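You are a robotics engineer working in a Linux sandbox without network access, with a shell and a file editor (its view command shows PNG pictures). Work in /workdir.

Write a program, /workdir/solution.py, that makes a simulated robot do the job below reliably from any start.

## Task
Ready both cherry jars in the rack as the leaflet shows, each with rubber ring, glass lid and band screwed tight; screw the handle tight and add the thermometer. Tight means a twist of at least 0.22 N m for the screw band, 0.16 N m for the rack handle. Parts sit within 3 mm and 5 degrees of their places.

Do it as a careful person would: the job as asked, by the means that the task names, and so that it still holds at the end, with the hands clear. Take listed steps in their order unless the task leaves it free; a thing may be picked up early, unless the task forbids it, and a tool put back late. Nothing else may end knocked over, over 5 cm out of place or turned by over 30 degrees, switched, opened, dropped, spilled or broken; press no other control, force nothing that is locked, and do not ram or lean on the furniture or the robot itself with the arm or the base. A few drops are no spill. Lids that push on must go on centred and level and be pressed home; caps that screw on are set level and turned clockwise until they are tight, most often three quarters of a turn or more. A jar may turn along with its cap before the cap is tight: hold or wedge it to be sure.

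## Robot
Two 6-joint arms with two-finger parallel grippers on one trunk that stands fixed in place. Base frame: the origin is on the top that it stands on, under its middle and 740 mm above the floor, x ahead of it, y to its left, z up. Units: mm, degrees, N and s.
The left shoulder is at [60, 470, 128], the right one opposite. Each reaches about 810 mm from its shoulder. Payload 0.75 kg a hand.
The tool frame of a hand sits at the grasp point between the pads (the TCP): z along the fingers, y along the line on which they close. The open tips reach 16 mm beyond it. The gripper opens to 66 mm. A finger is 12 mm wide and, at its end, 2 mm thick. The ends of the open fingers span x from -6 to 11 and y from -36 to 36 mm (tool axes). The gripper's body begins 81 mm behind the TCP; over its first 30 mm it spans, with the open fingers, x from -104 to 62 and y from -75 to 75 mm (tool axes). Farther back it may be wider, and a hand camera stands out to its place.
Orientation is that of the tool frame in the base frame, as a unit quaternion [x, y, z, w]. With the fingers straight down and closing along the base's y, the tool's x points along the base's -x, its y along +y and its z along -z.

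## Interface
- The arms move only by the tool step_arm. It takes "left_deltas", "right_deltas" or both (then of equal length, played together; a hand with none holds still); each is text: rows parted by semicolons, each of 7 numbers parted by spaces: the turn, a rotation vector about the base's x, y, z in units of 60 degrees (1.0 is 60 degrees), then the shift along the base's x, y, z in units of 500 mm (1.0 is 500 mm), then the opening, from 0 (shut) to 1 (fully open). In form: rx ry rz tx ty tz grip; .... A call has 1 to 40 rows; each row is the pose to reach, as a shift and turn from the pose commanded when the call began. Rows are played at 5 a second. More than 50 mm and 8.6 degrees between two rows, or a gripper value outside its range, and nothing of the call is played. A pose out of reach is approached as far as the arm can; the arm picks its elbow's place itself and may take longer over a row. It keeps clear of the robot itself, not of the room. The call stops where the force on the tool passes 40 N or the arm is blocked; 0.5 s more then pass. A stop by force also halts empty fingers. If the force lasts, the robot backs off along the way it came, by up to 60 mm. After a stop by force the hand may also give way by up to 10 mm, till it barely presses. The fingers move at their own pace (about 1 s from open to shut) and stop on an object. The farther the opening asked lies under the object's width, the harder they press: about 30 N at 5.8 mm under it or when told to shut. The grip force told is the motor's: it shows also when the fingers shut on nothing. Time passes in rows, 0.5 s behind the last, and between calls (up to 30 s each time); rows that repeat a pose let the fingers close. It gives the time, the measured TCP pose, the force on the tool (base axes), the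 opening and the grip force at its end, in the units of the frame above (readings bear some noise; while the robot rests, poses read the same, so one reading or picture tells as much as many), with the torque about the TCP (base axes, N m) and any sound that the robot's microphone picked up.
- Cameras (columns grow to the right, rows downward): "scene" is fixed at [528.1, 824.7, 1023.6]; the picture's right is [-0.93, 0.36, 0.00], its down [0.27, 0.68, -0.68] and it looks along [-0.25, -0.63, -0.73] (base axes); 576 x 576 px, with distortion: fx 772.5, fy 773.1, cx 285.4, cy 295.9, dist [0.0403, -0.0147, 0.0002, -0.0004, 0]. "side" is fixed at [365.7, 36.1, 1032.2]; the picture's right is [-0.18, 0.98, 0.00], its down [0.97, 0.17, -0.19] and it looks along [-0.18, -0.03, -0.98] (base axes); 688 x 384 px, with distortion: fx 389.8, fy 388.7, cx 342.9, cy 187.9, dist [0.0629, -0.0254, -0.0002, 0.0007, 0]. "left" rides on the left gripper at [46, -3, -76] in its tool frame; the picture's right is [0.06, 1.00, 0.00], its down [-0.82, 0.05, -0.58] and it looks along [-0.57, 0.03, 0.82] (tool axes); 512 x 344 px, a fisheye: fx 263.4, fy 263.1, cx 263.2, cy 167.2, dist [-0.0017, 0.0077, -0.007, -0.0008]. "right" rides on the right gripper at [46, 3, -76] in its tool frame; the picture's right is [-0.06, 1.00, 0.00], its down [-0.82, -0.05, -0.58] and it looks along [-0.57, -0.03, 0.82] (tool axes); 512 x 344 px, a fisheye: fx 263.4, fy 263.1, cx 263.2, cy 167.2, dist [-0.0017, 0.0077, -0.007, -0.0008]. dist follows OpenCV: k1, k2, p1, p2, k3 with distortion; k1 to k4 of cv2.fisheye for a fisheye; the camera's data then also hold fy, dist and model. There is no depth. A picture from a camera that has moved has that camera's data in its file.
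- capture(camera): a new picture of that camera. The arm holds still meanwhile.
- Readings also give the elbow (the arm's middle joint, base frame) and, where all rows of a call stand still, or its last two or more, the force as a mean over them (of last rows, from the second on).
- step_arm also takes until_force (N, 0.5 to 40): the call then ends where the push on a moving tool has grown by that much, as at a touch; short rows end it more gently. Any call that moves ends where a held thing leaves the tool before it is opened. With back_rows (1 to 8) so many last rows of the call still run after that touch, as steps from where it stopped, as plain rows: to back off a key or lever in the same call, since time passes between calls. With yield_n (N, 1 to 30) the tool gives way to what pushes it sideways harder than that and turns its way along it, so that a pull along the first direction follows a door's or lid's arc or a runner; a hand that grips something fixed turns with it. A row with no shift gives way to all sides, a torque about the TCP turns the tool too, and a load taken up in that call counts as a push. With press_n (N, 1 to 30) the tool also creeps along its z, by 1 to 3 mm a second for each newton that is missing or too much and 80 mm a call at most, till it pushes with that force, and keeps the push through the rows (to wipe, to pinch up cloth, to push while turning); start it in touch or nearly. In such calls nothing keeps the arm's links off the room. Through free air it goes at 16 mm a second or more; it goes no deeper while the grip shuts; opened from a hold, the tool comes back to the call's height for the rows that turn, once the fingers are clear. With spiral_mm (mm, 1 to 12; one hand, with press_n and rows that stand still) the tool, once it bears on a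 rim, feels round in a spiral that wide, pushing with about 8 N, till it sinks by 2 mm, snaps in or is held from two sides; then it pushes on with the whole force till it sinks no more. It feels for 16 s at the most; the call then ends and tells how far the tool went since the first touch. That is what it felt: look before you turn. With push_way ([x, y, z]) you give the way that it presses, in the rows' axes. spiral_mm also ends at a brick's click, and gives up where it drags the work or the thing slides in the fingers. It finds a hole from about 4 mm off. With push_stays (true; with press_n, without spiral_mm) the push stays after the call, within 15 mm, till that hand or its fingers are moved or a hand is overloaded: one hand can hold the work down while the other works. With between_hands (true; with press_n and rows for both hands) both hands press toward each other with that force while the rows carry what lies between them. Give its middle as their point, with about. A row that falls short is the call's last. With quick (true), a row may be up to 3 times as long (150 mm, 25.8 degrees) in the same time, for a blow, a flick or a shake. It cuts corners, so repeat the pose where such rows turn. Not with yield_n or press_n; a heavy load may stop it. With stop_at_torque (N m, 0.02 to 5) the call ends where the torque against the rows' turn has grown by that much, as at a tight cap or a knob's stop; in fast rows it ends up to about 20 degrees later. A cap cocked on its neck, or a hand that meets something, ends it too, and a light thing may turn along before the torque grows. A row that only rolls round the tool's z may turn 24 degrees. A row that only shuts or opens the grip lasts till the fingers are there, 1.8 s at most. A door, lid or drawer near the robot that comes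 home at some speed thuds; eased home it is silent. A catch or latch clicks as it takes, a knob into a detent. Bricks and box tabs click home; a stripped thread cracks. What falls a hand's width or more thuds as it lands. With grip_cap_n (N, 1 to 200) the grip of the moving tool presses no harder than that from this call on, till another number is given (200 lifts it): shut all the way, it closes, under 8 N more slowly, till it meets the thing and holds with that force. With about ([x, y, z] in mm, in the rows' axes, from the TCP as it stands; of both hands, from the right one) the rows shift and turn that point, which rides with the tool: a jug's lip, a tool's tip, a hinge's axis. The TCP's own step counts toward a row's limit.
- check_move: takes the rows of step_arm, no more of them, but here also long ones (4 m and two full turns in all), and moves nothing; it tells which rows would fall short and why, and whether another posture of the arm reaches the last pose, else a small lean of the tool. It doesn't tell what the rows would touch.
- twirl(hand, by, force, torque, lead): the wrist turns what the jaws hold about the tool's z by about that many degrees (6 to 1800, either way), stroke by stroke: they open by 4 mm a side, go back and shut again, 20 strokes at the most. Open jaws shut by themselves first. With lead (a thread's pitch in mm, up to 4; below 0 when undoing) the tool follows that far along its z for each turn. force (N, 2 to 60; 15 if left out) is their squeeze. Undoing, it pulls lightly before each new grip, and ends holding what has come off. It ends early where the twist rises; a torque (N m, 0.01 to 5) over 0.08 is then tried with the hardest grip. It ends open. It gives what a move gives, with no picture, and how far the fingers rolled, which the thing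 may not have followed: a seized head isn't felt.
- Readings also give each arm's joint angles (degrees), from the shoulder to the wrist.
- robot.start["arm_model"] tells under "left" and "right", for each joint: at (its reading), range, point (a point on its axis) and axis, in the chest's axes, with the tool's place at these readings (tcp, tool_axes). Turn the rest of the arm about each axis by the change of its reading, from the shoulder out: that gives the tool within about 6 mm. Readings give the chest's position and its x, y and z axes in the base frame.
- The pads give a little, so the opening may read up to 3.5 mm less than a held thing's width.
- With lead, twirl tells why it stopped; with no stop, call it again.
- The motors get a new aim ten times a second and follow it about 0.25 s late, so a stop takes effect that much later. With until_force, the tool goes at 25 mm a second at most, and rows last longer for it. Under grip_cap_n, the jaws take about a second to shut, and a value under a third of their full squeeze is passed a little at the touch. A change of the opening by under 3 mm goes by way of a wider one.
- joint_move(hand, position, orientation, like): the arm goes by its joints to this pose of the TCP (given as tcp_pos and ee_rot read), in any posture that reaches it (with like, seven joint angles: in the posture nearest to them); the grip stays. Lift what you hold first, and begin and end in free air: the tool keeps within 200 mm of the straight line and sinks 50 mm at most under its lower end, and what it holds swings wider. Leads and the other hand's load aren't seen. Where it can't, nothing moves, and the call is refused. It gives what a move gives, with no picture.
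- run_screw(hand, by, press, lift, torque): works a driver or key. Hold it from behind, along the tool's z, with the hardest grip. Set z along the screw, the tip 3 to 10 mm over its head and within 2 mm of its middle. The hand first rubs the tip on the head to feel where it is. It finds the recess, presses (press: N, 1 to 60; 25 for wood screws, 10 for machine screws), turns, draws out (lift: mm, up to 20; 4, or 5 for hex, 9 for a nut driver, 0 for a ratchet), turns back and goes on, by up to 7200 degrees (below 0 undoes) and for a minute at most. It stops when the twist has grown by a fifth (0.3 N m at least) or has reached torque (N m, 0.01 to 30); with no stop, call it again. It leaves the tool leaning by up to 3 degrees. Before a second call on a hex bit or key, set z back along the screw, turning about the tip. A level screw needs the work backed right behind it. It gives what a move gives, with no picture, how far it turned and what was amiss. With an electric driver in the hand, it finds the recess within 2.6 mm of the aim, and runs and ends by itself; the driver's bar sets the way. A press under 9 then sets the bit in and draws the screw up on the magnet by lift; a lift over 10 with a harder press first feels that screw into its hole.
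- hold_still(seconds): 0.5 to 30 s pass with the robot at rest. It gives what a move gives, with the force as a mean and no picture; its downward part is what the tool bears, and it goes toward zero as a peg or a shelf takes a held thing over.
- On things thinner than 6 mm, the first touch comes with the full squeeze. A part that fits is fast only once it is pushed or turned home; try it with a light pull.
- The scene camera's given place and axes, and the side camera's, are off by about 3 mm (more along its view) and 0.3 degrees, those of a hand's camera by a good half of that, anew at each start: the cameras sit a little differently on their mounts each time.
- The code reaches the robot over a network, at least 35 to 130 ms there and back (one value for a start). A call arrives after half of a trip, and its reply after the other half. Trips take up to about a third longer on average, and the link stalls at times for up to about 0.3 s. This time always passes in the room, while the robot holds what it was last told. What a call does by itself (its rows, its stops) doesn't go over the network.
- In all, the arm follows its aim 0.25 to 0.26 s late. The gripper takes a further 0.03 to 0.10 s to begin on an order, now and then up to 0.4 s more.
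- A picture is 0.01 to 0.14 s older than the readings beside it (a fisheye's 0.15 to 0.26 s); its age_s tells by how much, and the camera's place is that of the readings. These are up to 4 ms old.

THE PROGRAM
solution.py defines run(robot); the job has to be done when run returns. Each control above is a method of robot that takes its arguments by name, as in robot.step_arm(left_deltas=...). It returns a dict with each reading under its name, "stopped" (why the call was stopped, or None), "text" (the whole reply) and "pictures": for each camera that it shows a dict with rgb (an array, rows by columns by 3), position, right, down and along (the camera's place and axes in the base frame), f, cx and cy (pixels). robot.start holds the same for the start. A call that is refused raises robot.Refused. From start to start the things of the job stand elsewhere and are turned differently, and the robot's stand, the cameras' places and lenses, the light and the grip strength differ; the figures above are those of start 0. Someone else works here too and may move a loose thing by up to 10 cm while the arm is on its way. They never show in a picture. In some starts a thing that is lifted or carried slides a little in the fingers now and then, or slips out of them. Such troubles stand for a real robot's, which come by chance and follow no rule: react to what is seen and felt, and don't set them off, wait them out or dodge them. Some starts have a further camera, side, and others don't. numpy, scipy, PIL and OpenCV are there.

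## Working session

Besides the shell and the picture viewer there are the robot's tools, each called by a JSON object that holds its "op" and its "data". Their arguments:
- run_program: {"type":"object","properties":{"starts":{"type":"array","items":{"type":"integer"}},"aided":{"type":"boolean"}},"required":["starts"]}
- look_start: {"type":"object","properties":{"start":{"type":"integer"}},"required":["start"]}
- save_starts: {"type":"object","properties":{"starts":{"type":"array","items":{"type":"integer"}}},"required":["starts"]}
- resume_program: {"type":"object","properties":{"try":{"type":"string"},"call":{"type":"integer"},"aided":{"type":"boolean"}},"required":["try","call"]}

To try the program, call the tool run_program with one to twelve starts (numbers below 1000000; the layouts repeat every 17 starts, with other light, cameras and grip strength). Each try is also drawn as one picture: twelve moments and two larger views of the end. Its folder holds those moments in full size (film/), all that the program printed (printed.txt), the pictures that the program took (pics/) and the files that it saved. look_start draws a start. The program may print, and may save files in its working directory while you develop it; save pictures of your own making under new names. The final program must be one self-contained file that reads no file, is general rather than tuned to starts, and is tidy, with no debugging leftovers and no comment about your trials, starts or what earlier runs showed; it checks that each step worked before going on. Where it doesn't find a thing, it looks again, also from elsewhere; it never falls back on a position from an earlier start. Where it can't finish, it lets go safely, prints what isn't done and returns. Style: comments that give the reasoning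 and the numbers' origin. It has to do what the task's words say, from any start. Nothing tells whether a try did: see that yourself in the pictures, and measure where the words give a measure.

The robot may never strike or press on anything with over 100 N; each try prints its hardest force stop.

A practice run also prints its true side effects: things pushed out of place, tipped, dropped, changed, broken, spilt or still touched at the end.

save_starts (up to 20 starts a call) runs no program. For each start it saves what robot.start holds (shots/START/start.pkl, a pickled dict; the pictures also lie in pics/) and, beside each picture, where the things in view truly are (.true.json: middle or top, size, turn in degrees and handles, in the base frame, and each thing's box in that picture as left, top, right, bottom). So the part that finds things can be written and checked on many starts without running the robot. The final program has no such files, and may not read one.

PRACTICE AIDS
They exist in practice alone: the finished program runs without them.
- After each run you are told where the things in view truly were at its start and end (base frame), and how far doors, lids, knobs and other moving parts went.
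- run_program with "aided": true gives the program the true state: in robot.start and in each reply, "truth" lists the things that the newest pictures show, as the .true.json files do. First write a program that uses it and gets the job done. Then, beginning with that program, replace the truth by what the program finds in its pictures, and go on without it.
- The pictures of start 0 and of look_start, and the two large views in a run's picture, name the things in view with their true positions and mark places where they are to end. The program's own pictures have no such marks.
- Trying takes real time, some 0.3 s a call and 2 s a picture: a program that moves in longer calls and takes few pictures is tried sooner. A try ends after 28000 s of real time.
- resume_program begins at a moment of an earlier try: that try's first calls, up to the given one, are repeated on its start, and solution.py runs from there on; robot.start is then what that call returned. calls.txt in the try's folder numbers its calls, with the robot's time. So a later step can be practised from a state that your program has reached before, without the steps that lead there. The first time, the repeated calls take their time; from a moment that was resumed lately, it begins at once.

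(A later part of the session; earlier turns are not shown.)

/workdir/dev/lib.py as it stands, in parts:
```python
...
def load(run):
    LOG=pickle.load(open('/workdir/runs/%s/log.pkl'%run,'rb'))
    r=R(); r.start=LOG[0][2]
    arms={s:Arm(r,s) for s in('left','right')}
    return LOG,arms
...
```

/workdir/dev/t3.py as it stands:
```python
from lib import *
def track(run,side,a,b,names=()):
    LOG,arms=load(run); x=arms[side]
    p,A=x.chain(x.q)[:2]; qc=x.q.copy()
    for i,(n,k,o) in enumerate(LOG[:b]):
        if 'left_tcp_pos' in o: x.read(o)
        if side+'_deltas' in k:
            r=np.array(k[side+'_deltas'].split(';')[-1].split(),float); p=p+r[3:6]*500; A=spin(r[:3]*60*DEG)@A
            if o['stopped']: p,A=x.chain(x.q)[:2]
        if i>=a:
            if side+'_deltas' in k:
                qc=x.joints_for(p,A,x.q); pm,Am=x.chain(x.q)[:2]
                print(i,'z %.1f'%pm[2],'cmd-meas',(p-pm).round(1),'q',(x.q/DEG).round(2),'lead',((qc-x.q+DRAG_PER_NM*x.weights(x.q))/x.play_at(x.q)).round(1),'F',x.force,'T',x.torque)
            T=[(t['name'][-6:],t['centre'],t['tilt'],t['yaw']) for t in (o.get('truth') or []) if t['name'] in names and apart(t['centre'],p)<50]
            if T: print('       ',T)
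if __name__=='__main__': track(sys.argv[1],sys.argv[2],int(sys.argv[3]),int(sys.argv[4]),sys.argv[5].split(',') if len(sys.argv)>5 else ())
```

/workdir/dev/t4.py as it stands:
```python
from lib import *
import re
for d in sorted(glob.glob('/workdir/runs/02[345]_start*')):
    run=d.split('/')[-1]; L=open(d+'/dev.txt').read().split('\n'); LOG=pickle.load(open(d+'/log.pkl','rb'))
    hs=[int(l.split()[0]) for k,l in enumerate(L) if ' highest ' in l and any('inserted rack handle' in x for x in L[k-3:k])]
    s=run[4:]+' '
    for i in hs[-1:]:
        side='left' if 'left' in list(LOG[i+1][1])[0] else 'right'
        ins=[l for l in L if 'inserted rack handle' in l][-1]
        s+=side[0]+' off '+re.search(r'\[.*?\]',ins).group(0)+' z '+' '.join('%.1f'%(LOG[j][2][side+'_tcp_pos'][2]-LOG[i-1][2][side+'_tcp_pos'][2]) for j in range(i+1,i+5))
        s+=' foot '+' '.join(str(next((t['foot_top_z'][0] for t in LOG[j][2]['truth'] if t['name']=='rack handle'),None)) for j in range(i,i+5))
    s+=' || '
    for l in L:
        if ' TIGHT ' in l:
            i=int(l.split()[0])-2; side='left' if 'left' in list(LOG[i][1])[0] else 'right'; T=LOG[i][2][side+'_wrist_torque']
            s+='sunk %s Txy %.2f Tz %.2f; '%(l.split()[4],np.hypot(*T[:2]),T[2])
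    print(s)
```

```bash
cd /workdir/dev; python3 t3.py 025_start37 left 764 777 "rack handle" | cut -c1-250; echo; python3 t3.py 025_start38 left 810 823 "rack handle" | cut -c1-250; echo; python3 t4.py | cut -c1-220
```

```text
764 z 173.8 cmd-meas [ 0.3  1.9 14.8] q [75.27 34.71 49.   -0.12 98.19  2.18] lead [ 1.3 -0.4  2.1 -5.5 -3.   0.7] F [  4.1 -14.5   2.8] T [ 0.23  0.06 -0.01]
        [('handle', [185.0, -28.0, 103.0], 1, 122.0)]
765 z 169.3 cmd-meas [ 0.6  1.3 16.7] q [75.29 34.59 50.08 -0.12 97.39  2.19] lead [ 1.2 -0.2  0.8 -5.5 -1.2  0.7] F [  2.8 -15.5   2.9] T [ 0.32 -0.34  0.01]
        [('handle', [185.0, -28.0, 99.0], 0, 122.0)]
766 z 169.4 cmd-meas [ 0.7  1.4 13.4] q [75.3  34.52 50.19 -0.12 97.18  2.16] lead [ 1.1 -0.2  1.8 -5.5 -2.9  0.9] F [  2.4 -13.5   2.7] T [ 0.31  0.01 -0.02]
        [('handle', [185.0, -28.0, 99.0], 0, 122.0)]
767 z 169.2 cmd-meas [ 0.8  0.9 10.3] q [75.26 34.27 50.66 -0.02 96.78  2.2 ] lead [ 1.4  0.1  2.1 -6.2 -3.7  0.7] F [ 1.7 -3.8 -1. ] T [ 0.01 -0.07 -0.01]
        [('handle', [185.0, -28.0, 99.0], 0, 122.0)]
768 z 169.1 cmd-meas [0.8 0.9 7.1] q [75.24 34.02 51.08  0.04 96.28  2.2 ] lead [ 1.5  0.3  2.4 -6.6 -4.   0.8] F [  3.3 -12.8   7.4] T [ 0.31 -0.01  0.04]
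        [('handle', [185.0, -28.0, 99.0], 1, 122.0)]
769 z 169.1 cmd-meas [0.8 1.  9.1] q [75.24 34.01 51.1   0.02 96.28  2.2 ] lead [ 1.5  0.3  1.6 -6.5 -2.3  0.7] F [  3.1 -12.6   4.1] T [ 0.1  -0.05  0.  ]
        [('handle', [185.0, -28.0, 99.0], 1, 122.0)]
770 z 169.2 cmd-meas [0.8 0.9 9.1] q [75.21 33.96 51.18  0.1  96.22  2.19] lead [ 1.7  0.3  1.5 -7.  -2.   0.8] F [  2.8 -10.9   3.4] T [ 0.09 -0.04  0.02]
        [('handle', [185.0, -28.0, 99.0], 1, 122.0)]
        [('handle', [185.0, -28.0, 99.0], 1, 122.0)]
772 z 169.3 cmd-meas [ 1.  -0.4  8.9] q [75.2  33.94 51.18  0.1  96.53 -9.62] lead [ 2.1  0.4  1.1 -7.8 -3.1 -0.1] F [-0.9  4.4 -4.7] T [-0.28 -0.2   0.04]
        [('handle', [185.0, -27.0, 99.0], 0, 110.0)]
773 z 173.9 cmd-meas [ 1.1 -0.5  4.4] q [ 75.19  33.97  50.26   0.22  97.08 -21.47] lead [ 2.5  0.6  2.1 -9.3 -5.1 -0.6] F [-2.   7.8 -4.3] T [-0.13 -0.07  0.  ]
        [('handle', [185.0, -28.0, 104.0], 1, 98.0)]
774 z 176.0 cmd-meas [1.2 0.4 0.8] q [ 75.21  33.98  49.83   0.17  97.23 -33.51] lead [ 2.1  0.5  3.8 -8.8 -7.4 -0.6] F [ 1.4 -5.1  2.8] T [0.2  0.12 0.05]
        [('handle', [185.0, -30.0, 106.0], 1, 86.0)]
775 z 175.9 cmd-meas [1.2 0.4 0.9] q [ 75.2   33.99  49.83   0.21  97.24 -33.51] lead [ 2.2  0.5  3.8 -9.1 -7.4 -0.5] F [ 0.2  0.4 -0.7] T [-0.04 -0.03  0.02]
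        [('handle', [190.0, -55.0, 93.0], 21, 79.0)]
776 z 215.9 cmd-meas [ 0.7  1.8 18.9] q [ 75.2   29.73  49.48   0.17  96.36 -33.83] lead [  2.4  -1.2   4.1  -9.3 -10.7   1.5] F [-0.2  0.  -3.6] T [0.09 0.08 0.01]
        [('handle', [190.0, -55.0, 93.0], 21, 79.0)]

810 z 170.4 cmd-meas [ 0.7  0.7 14.2] q [72.34 31.37 55.4   0.49 92.   -2.34] lead [ 0.7 -0.1  1.1 -3.7 -2.4 -1.1] F [  3.5 -12.4   2.6] T [0.27 0.12 0.03]
        [('handle', [215.0, -13.0, 103.0], 1, 48.0)]
811 z 166.5 cmd-meas [ 2.5  0.7 15.3] q [72.49 31.15 56.52  0.59 91.03 -2.38] lead [-0.3  0.1 -0.1 -4.4  0.  -0.8] F [  1.7 -12.9   3.6] T [ 0.26 -0.41  0.09]
        [('handle', [214.0, -13.0, 99.0], 0, 48.0)]
812 z 166.4 cmd-meas [ 2.6  0.1 12.1] q [72.43 31.04 56.72  0.7  90.92 -2.49] lead [ 0.   0.2  0.7 -5.2 -2.5 -0.2] F [  1.8 -11.1   2.2] T [ 0.16  0.12 -0.01]
        [('handle', [214.0, -13.0, 99.0], 0, 47.0)]
813 z 166.4 cmd-meas [2.5 0.1 8.8] q [72.43 30.73 57.24  0.71 90.32 -2.5 ] lead [ 0.1  0.4  0.9 -5.3 -2.5 -0.1] F [  1.5 -11.    6.6] T [ 0.28  0.11 -0.03]
        [('handle', [214.0, -13.0, 99.0], 0, 47.0)]
814 z 166.4 cmd-meas [ 2.6 -0.3  5.5] q [72.42 30.31 57.95  0.71 89.64 -2.5 ] lead [ 0.1  0.8  0.7 -5.3 -2.  -0. ] F [  1.7 -10.1   8.7] T [0.32 0.12 0.  ]
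        [('handle', [214.0, -13.0, 99.0], 0, 47.0)]
815 z 166.5 cmd-meas [ 2.6 -0.3  7.4] q [72.42 30.28 58.    0.71 89.61 -2.5 ] lead [ 0.1  0.8 -0.2 -5.3 -0.1 -0.1] F [-0.8  0.7 -1.6] T [-0.19 -0.02  0.03]
        [('handle', [214.0, -13.0, 99.0], 0, 47.0)]
816 z 166.5 cmd-meas [ 2.4 -0.1  7.4] q [72.4  30.31 57.93  0.7  89.62 -2.51] lead [ 0.2  0.8 -0.  -5.2 -0.1 -0. ] F [-1.1  0.2 -2.3] T [-0.13 -0.04  0.03]
        [('handle', [214.0, -13.0, 99.0], 0, 47.0)]
        [('handle', [214.0, -13.0, 99.0], 0, 47.0)]
818 z 168.4 cmd-meas [ 2.5 -1.1  5.5] q [ 72.11  30.29  57.62   1.22  90.13 -14.48] lead [ 1.1  0.9  0.  -7.3 -1.5 -1. ] F [-3.6  8.1 -4.1] T [-0.22 -0.06  0.06]
        [('handle', [214.0, -12.0, 101.0], 0, 36.0)]
819 z 172.8 cmd-meas [ 2.3 -1.7  0.2] q [ 71.97  30.4   56.6    1.27  91.01 -26.42] lead [ 0.9  1.2  1.1 -6.1 -4.3 -2.2] F [-3.5 10.9 -4.4] T [-0.21 -0.05  0.02]
        [('handle', [216.0, -13.0, 105.0], 1, 24.0)]
820 z 172.2 cmd-meas [ 2.1 -1.8 -0.8] q [ 71.81  30.74  56.13   1.53  91.4  -38.9 ] lead [ 1.1  1.2  1.6 -6.2 -5.5 -0.3] F [-4.7 10.1 -3.1] T [-0.26 -0.11  0.01]
        [('handle', [216.0, -13.0, 105.0], 1, 11.0)]
821 z 171.6 cmd-meas [ 1.8 -1.9 -0.2] q [ 71.76  30.87  56.02   1.53  91.52 -39.  ] lead [ 1.3  1.1  1.8 -6.2 -6.   0.3] F [-2.9 11.2 -3.2] T [-0.18 -0.12  0.  ]
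        [('handle', [219.0, -13.0, 104.0], 3, 9.0)]
822 z 212.7 cmd-meas [ 1.6 -1.4 -0.6] q [ 71.71  32.29  45.71   1.68  99.91 -39.02] lead [ 1.7  1.   2.3 -7.3 -6.  -0.2] F [-3.9 10.6 -5. ] T [-0.2  -0.11  0.03]
        [('handle', [245.0, 18.0, 87.0], 34, 1.0)]

start18 l off [-0.01 -0.52 -0.58] z -0.1 -0.1 -0.1 0.0 foot 17.0 17.0 17.0 17.0 17.0 || sunk 6.5 Txy 0.16 Tz 0.28; sunk 6.5 Txy 0.02 Tz 0.36; sunk 4.88 Txy 0.38 Tz 0.32; 
start22 r off [-0.59 -1.18 -0.59] z 0.0 0.0 0.1 0.3 foot 17.0 17.0 17.0 17.0 17.0 || sunk 6.5 Txy 0.39 Tz 0.39; sunk 6.5 Txy 0.13 Tz 0.25; sunk 4.86 Txy 0.22 Tz 0.30; 
start23 l off [-0.06 -0.56  0.44] z -0.4 -0.4 -0.5 -0.3 foot 17.0 17.0 17.0 17.0 17.0 || sunk 6.46 Txy 0.11 Tz 0.40; sunk 6.5 Txy 0.15 Tz 0.30; sunk 4.88 Txy 0.19 Tz 0.33; 
start25 l off [-0.33 -0.62 -6.58] z -0.3 -0.6 -0.7 -1.7 foot 11.0 11.0 11.0 11.0 -4.0 || sunk 6.5 Txy 0.12 Tz 0.33; sunk 6.5 Txy 0.21 Tz 0.28; 
start29 r off [-0.03 -0.43 -0.14] z -0.1 -0.1 -0.2 0.1 foot 17.0 17.0 17.0 17.0 17.0 || sunk 6.46 Txy 0.12 Tz 0.35; sunk 6.5 Txy 0.20 Tz 0.30; sunk 4.87 Txy 0.37 Tz 0.30; 
start30 l off [ 0.9  -0.5  -0.99] z -0.1 -0.2 -0.2 -0.4 foot 17.0 17.0 17.0 17.0 17.0 || sunk 6.41 Txy 0.21 Tz 0.34; sunk 6.43 Txy 0.10 Tz 0.25; sunk 4.86 Txy 0.18 Tz 0.27; 
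start41 l off [ 4.75 -6.63  3.62] z 0.0 0.2 2.7 37.3 foot 17.0 17.0 17.0 19.0 53.0 || sunk 6.46 Txy 0.34 Tz 0.32; sunk 6.48 Txy 0.32 Tz 0.28; 
start45 l off [-0.81  0.11 -0.29] z 0.0 -0.1 -0.1 -1.0 foot 17.0 17.0 17.0 17.0 17.0 || sunk 6.5 Txy 0.30 Tz 0.35; sunk 6.5 Txy 0.09 Tz 0.29; sunk 4.89 Txy 0.06 Tz 0.33; 
start35 l off [-1.6  -0.41  4.51] z 0.0 -0.1 -0.1 -0.1 foot 17.0 17.0 17.0 17.0 17.0 || sunk 6.46 Txy 0.24 Tz 0.37; sunk 6.5 Txy 0.07 Tz 0.31; sunk 4.85 Txy 0.21 Tz 0.30; 
start46 r off [-0.15  2.25  4.22] z 0.4 0.6 0.6 0.4 foot 17.0 17.0 17.0 17.0 17.0 || sunk 6.5 Txy 0.11 Tz 0.33; sunk 6.44 Txy 0.08 Tz 0.39; sunk 4.9 Txy 0.07 Tz 0.31; 
start47 l off [ 0.79 -0.38  3.7 ] z -0.1 -0.1 -0.2 -0.4 foot 17.0 17.0 17.0 17.0 17.0 || sunk 6.43 Txy 0.08 Tz 0.36; sunk 6.5 Txy 0.40 Tz 0.33; sunk 4.88 Txy 0.02 Tz 0.27; 
start49 l off [-0.01 -1.68  4.34] z -0.2 -0.3 -0.3 -0.1 foot 17.0 17.0 17.0 17.0 17.0 || sunk 6.46 Txy 0.29 Tz 0.32; sunk 6.5 Txy 0.05 Tz 0.02; sunk 4.9 Txy 0.29 Tz 0.26; 
start58 l off [-0.58 -0.3   4.1 ] z -0.1 -0.2 -0.2 -2.2 foot 17.0 17.0 17.0 17.0 17.0 || sunk 6.5 Txy 0.23 Tz 0.45; sunk 6.46 Txy 0.28 Tz 0.35; sunk 4.87 Txy 0.35 Tz 0.29; 
start59 l off [ 1.12 -1.31  3.37] z 0.0 0.0 0.1 0.3 foot 17.0 17.0 17.0 17.0 17.0 || sunk 6.5 Txy 0.05 Tz 0.41; sunk 6.5 Txy 0.25 Tz 0.33; sunk 4.89 Txy 0.10 Tz 0.25; 
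start62 l off [ 1.53 -1.63  4.3 ] z 0.1 0.1 0.0 0.1 foot 17.0 17.0 17.0 17.0 17.0 || sunk 6.5 Txy 0.12 Tz 0.32; sunk 6.46 Txy 0.17 Tz 0.41; sunk 4.88 Txy 0.14 Tz 0.25; 
start75 l off [-0.86 -0.33  3.59] z -0.1 -0.2 -0.3 -0.2 foot 17.0 17.0 17.0 17.0 17.0 || sunk 6.46 Txy 0.16 Tz 0.34; sunk 6.5 Txy 0.29 Tz 0.40; sunk 4.88 Txy 0.19 Tz 0.26; 
start31 l off [-1.24 -0.18  3.01] z -0.1 -0.2 -0.2 -1.0 foot 17.0 17.0 17.0 17.0 17.0 || sunk 6.43 Txy 0.22 Tz 0.33; sunk 6.5 Txy 0.25 Tz 0.33; sunk 4.89 Txy 0.35 Tz 0.31; 
start36 l off [ 1.23 -1.45  4.13] z 0.0 -0.1 -0.2 -0.3 foot 17.0 17.0 17.0 17.0 17.0 || sunk 6.5 Txy 0.08 Tz 0.31; sunk 6.46 Txy 0.09 Tz 0.42; sunk 4.87 Txy 0.18 Tz 0.05; 
start37 l off [ 0.17 -1.91  4.22] z 0.2 4.7 6.8 6.7 foot 17.0 17.0 22.0 24.0 10.0 || sunk 6.46 Txy 0.18 Tz 0.33; sunk 6.5 Txy 0.07 Tz 0.31; 
start38 l off [-1.24 -2.87  3.93] z 1.9 6.3 5.7 5.1 foot 17.0 19.0 23.0 23.0 22.0 || sunk 6.43 Txy 0.23 Tz 0.28; sunk 6.44 Txy 0.20 Tz 0.37; 
start39 r off [-1.11  1.94  4.27] z -0.3 -0.5 -0.8 -0.7 foot 17.0 17.0 17.0 17.0 17.0 || sunk 6.43 Txy 0.26 Tz 0.28; sunk 6.49 Txy 0.10 Tz 0.01; sunk 4.87 Txy 0.31 Tz 0.34; 
start40 l off [ 1.31 -3.29  4.  ] z -0.1 -0.5 -0.7 2.2 foot 17.0 17.0 17.0 17.0 17.0 || sunk 6.5 Txy 0.30 Tz 0.33; sunk 6.5 Txy 0.19 Tz 0.31; sunk 4.89 Txy 0.13 Tz 0.32; 
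start66 l off [-0.24  0.94  4.04] z 0.4 0.2 0.2 0.7 foot 17.0 17.0 17.0 17.0 17.0 || sunk 6.46 Txy 0.13 Tz 0.36; sunk 6.43 Txy 0.14 Tz 0.31; sunk 4.9 Txy 0.10 Tz 0.29; 
start92 l off [-0.16  0.6   4.35] z -0.1 -0.2 -0.3 -1.3 foot 17.0 17.0 17.0 17.0 17.0 || sunk 6.46 Txy 0.17 Tz 0.31; sunk 4.36 Txy 0.76 Tz 0.83; sunk 4.86 Txy 0.15 Tz 0.27; 
```

```bash
cd /workdir/dev; cat lib.py; python3 - <<'E'
from lib import *
LOG,arms=load('025_start37')
for i in (771,772,773,774):
    print(i,LOG[i][0],{k:v for k,v in LOG[i][1].items()})
print(LOG[773][2]['text'][:900])
E
```

```text
import sys, pickle, glob, os, numpy as np
sys.path.insert(0,'/workdir/dev')
for f in sorted(glob.glob('/workdir/src/[a-h]_*.py')):
    if 'dev_' not in f: exec(compile(open(f).read(),f,'exec'))
np.set_printoptions(precision=2, suppress=True, linewidth=220)
def dbg(*a): pass
class R: pass
def load(run):
    LOG=pickle.load(open('/workdir/runs/%s/log.pkl'%run,'rb'))
    r=R(); r.start=LOG[0][2]
    arms={s:Arm(r,s) for s in('left','right')}
    return LOG,arms
def views_of(LOG,arms,want=None):
    out={}; truth=LOG[0][2].get('truth')
    for i,(n,k,o) in enumerate(LOG):
        if 'left_tcp_pos' in o:
            for a in arms.values(): a.read(o)
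        truth=o.get('truth') or truth
        if n=='capture' and k['camera'] in arms and (want is None or want(i)):
            v=View(o['pictures'][k['camera']],arms[k['camera']]); v.raw=o['pictures'][k['camera']]['rgb']; v.truth=truth; v.i=i; out[i]=v
    return out
def big(v,box,scale,curves=(),pts=()):
    x0,y0,x1,y1=[int(b) for b in box]
    M=np.array([[scale,0,-(x0)*scale],[0,scale,-(y0)*scale]],float)
    im=cv2.warpAffine(np.ascontiguousarray(v.raw[...,::-1]),M,(int((x1-x0)*scale),int((y1-y0)*scale)),flags=cv2.INTER_CUBIC)
    C=[(0,255,0),(255,255,0),(0,255,255),(255,0,255),(255,128,0),(0,128,255),(255,255,255)]
    for c,col in zip(curves,C*5):
        for p in (v.project(c)-[x0,y0])*scale: cv2.circle(im,(int(round(p[0])),int(round(p[1]))),1,col,-1)
    for p in pts: cv2.circle(im,tuple(int(round(t)) for t in (p-[x0,y0])*scale),2,(0,0,255),-1)
    cv2.putText(im,str(v.i),(2,12),0,.45,(0,255,255))
    return im
def around(v,p,half,size=480,curves=(),pts=()):
    c=v.project(np.array(p,float)); return cv2.resize(big(v,(c[0]-half,c[1]-half,c[0]+half,c[1]+half),size/2/half,curves,pts),(size,size))
def circ(c,r,z=None,n=60):
    t=np.linspace(0,2*np.pi,n,endpoint=False); c=np.array([c[0],c[1],c[2] if z is None else z],float)
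    return c+r*np.stack([np.cos(t),np.sin(t),0*t],1)
def sheet(ims,ncols,name):
    while len(ims)%ncols: ims.append(np.zeros_like(ims[0]))
    cv2.imwrite('/workdir/v/'+name,np.vstack([np.hstack(ims[i:i+ncols]) for i in range(0,len(ims),ncols)]))
FLIP=np.array([7, 11, 12, 13, 8, 9, 10, 0, 4, 5, 6, 1, 2, 3])
NAMES = {'jar': 'open jar of cherries', 'thermometer': 'bottling thermometer'}
def getrun(run,want=None):
    LOG,arms=load(run); E,rack=pickle.load(open('/workdir/runs/%s/cal.pkl'%run,'rb'))
    for k in arms: arms[k].errors=E[k]
    return LOG,arms,rack,views_of(LOG,arms,(lambda i:i in want) if want else None)
def drawn(v,part,half=None,size=380,walls=None):
    cs=[part.foot+p@swing(UP,part.axis).T for w,p,t in outline(part,v,walls or part.kind.walls)]
    c=part.at((walls or part.kind.walls)[0].high); half=half or 263*1.5*part.kind.radius/np.linalg.norm(c-v.p)+6
    im=around(v,c,half,size,cs); cv2.putText(im,'%.2f'%part.support,(2,26),0,.45,(0,255,255)); return im
def resid(v,part,walls=None,window=3):
    out=[]
    for wall,points,tg in outline(part,v,walls or part.kind.walls):
        world=part.foot+points@swing(UP,part.axis).T
        px,n=v.across(world,tg@swing(UP,part.axis).T); keep=v.shows(px)
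        off,sl=v.edges(wall.channel,px,n,window,wall.sign)
        ang=(np.arctan2(points[:,1],points[:,0])-bearing(v.p-part.foot))/DEG%360; o=np.argsort(ang)
        out.append('r%.1f: '%wall.radius+' '.join('%d:%.1f/%d'%(ang[k],off[k],sl[k]) for k in o[::3] if keep[k]))
    return '\n   '.join(out)
771 capture {'camera': 'left'}
772 step_arm {'left_deltas': '0.001252 -0.000193 -0.066637 0.000001 -0.000195 0.000037 0.000000;0.002458 -0.000293 -0.133275 0.000001 -0.000386 0.000072 0.000000;0.003615 -0.000304 -0.199916 -0.000001 -0.000573 0.000107 0.000000'}
773 step_arm {'left_deltas': '0.001180 -0.000240 -0.066618 -0.000013 -0.000666 -0.000000 0.000000;0.002337 -0.000385 -0.133235 -0.000028 -0.001325 -0.000004 0.000000;0.003469 -0.000435 -0.199853 -0.000046 -0.001975 -0.000013 0.000000'}
774 step_arm {'left_deltas': '0.001212 0.000438 -0.066677 0.000163 0.000066 -0.000984 0.000000;0.002372 0.000978 -0.133354 0.000324 0.000134 -0.001968 0.000000;0.003475 0.001619 -0.200031 0.000485 0.000204 -0.002951 0.000000'}
t: 1099.2
left_tcp_pos: [189.8, -24.3, 173.9]
left_ee_rot: [0.746, 0.665, 0.003, -0.011]
left_contact_force: [-2.0, 7.8, -4.3]
left_wrist_torque: [-0.13, -0.07, 0.0]
left_opening: 30.4
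left_finger_force: 32.9
left_joint angles: [75.2, 34.0, 0.0, 50.3, 0.2, 97.1, -21.5]
left_elbow: [115.1, 259.8, 343.8]
right_tcp_pos: [259.8, -441.3, 262.7]
right_ee_rot: [-0.016, 1.0, 0.023, 0.004]
right_contact_force: [-1.6, -0.1, -0.2]
right_wrist_torque: [-0.01, 0.03, 0.04]
right_opening: 65.9
right_finger_force: 0.1
right_joint angles: [5.7, -29.8, 0.0, 111.3, 2.6, 97.8, 4.2]
right_elbow: [-37.0, -479.8, 418.0]
left joints allow a turn about the tool's z of: [150.0, -190.0]
chest position: [-0.1, -0.0, 127.9]
chest axes: [[1.0, 0.0, 0.0], [0.0, 1.0, 0.0], [0.0, 0.0, 1.0]]
```

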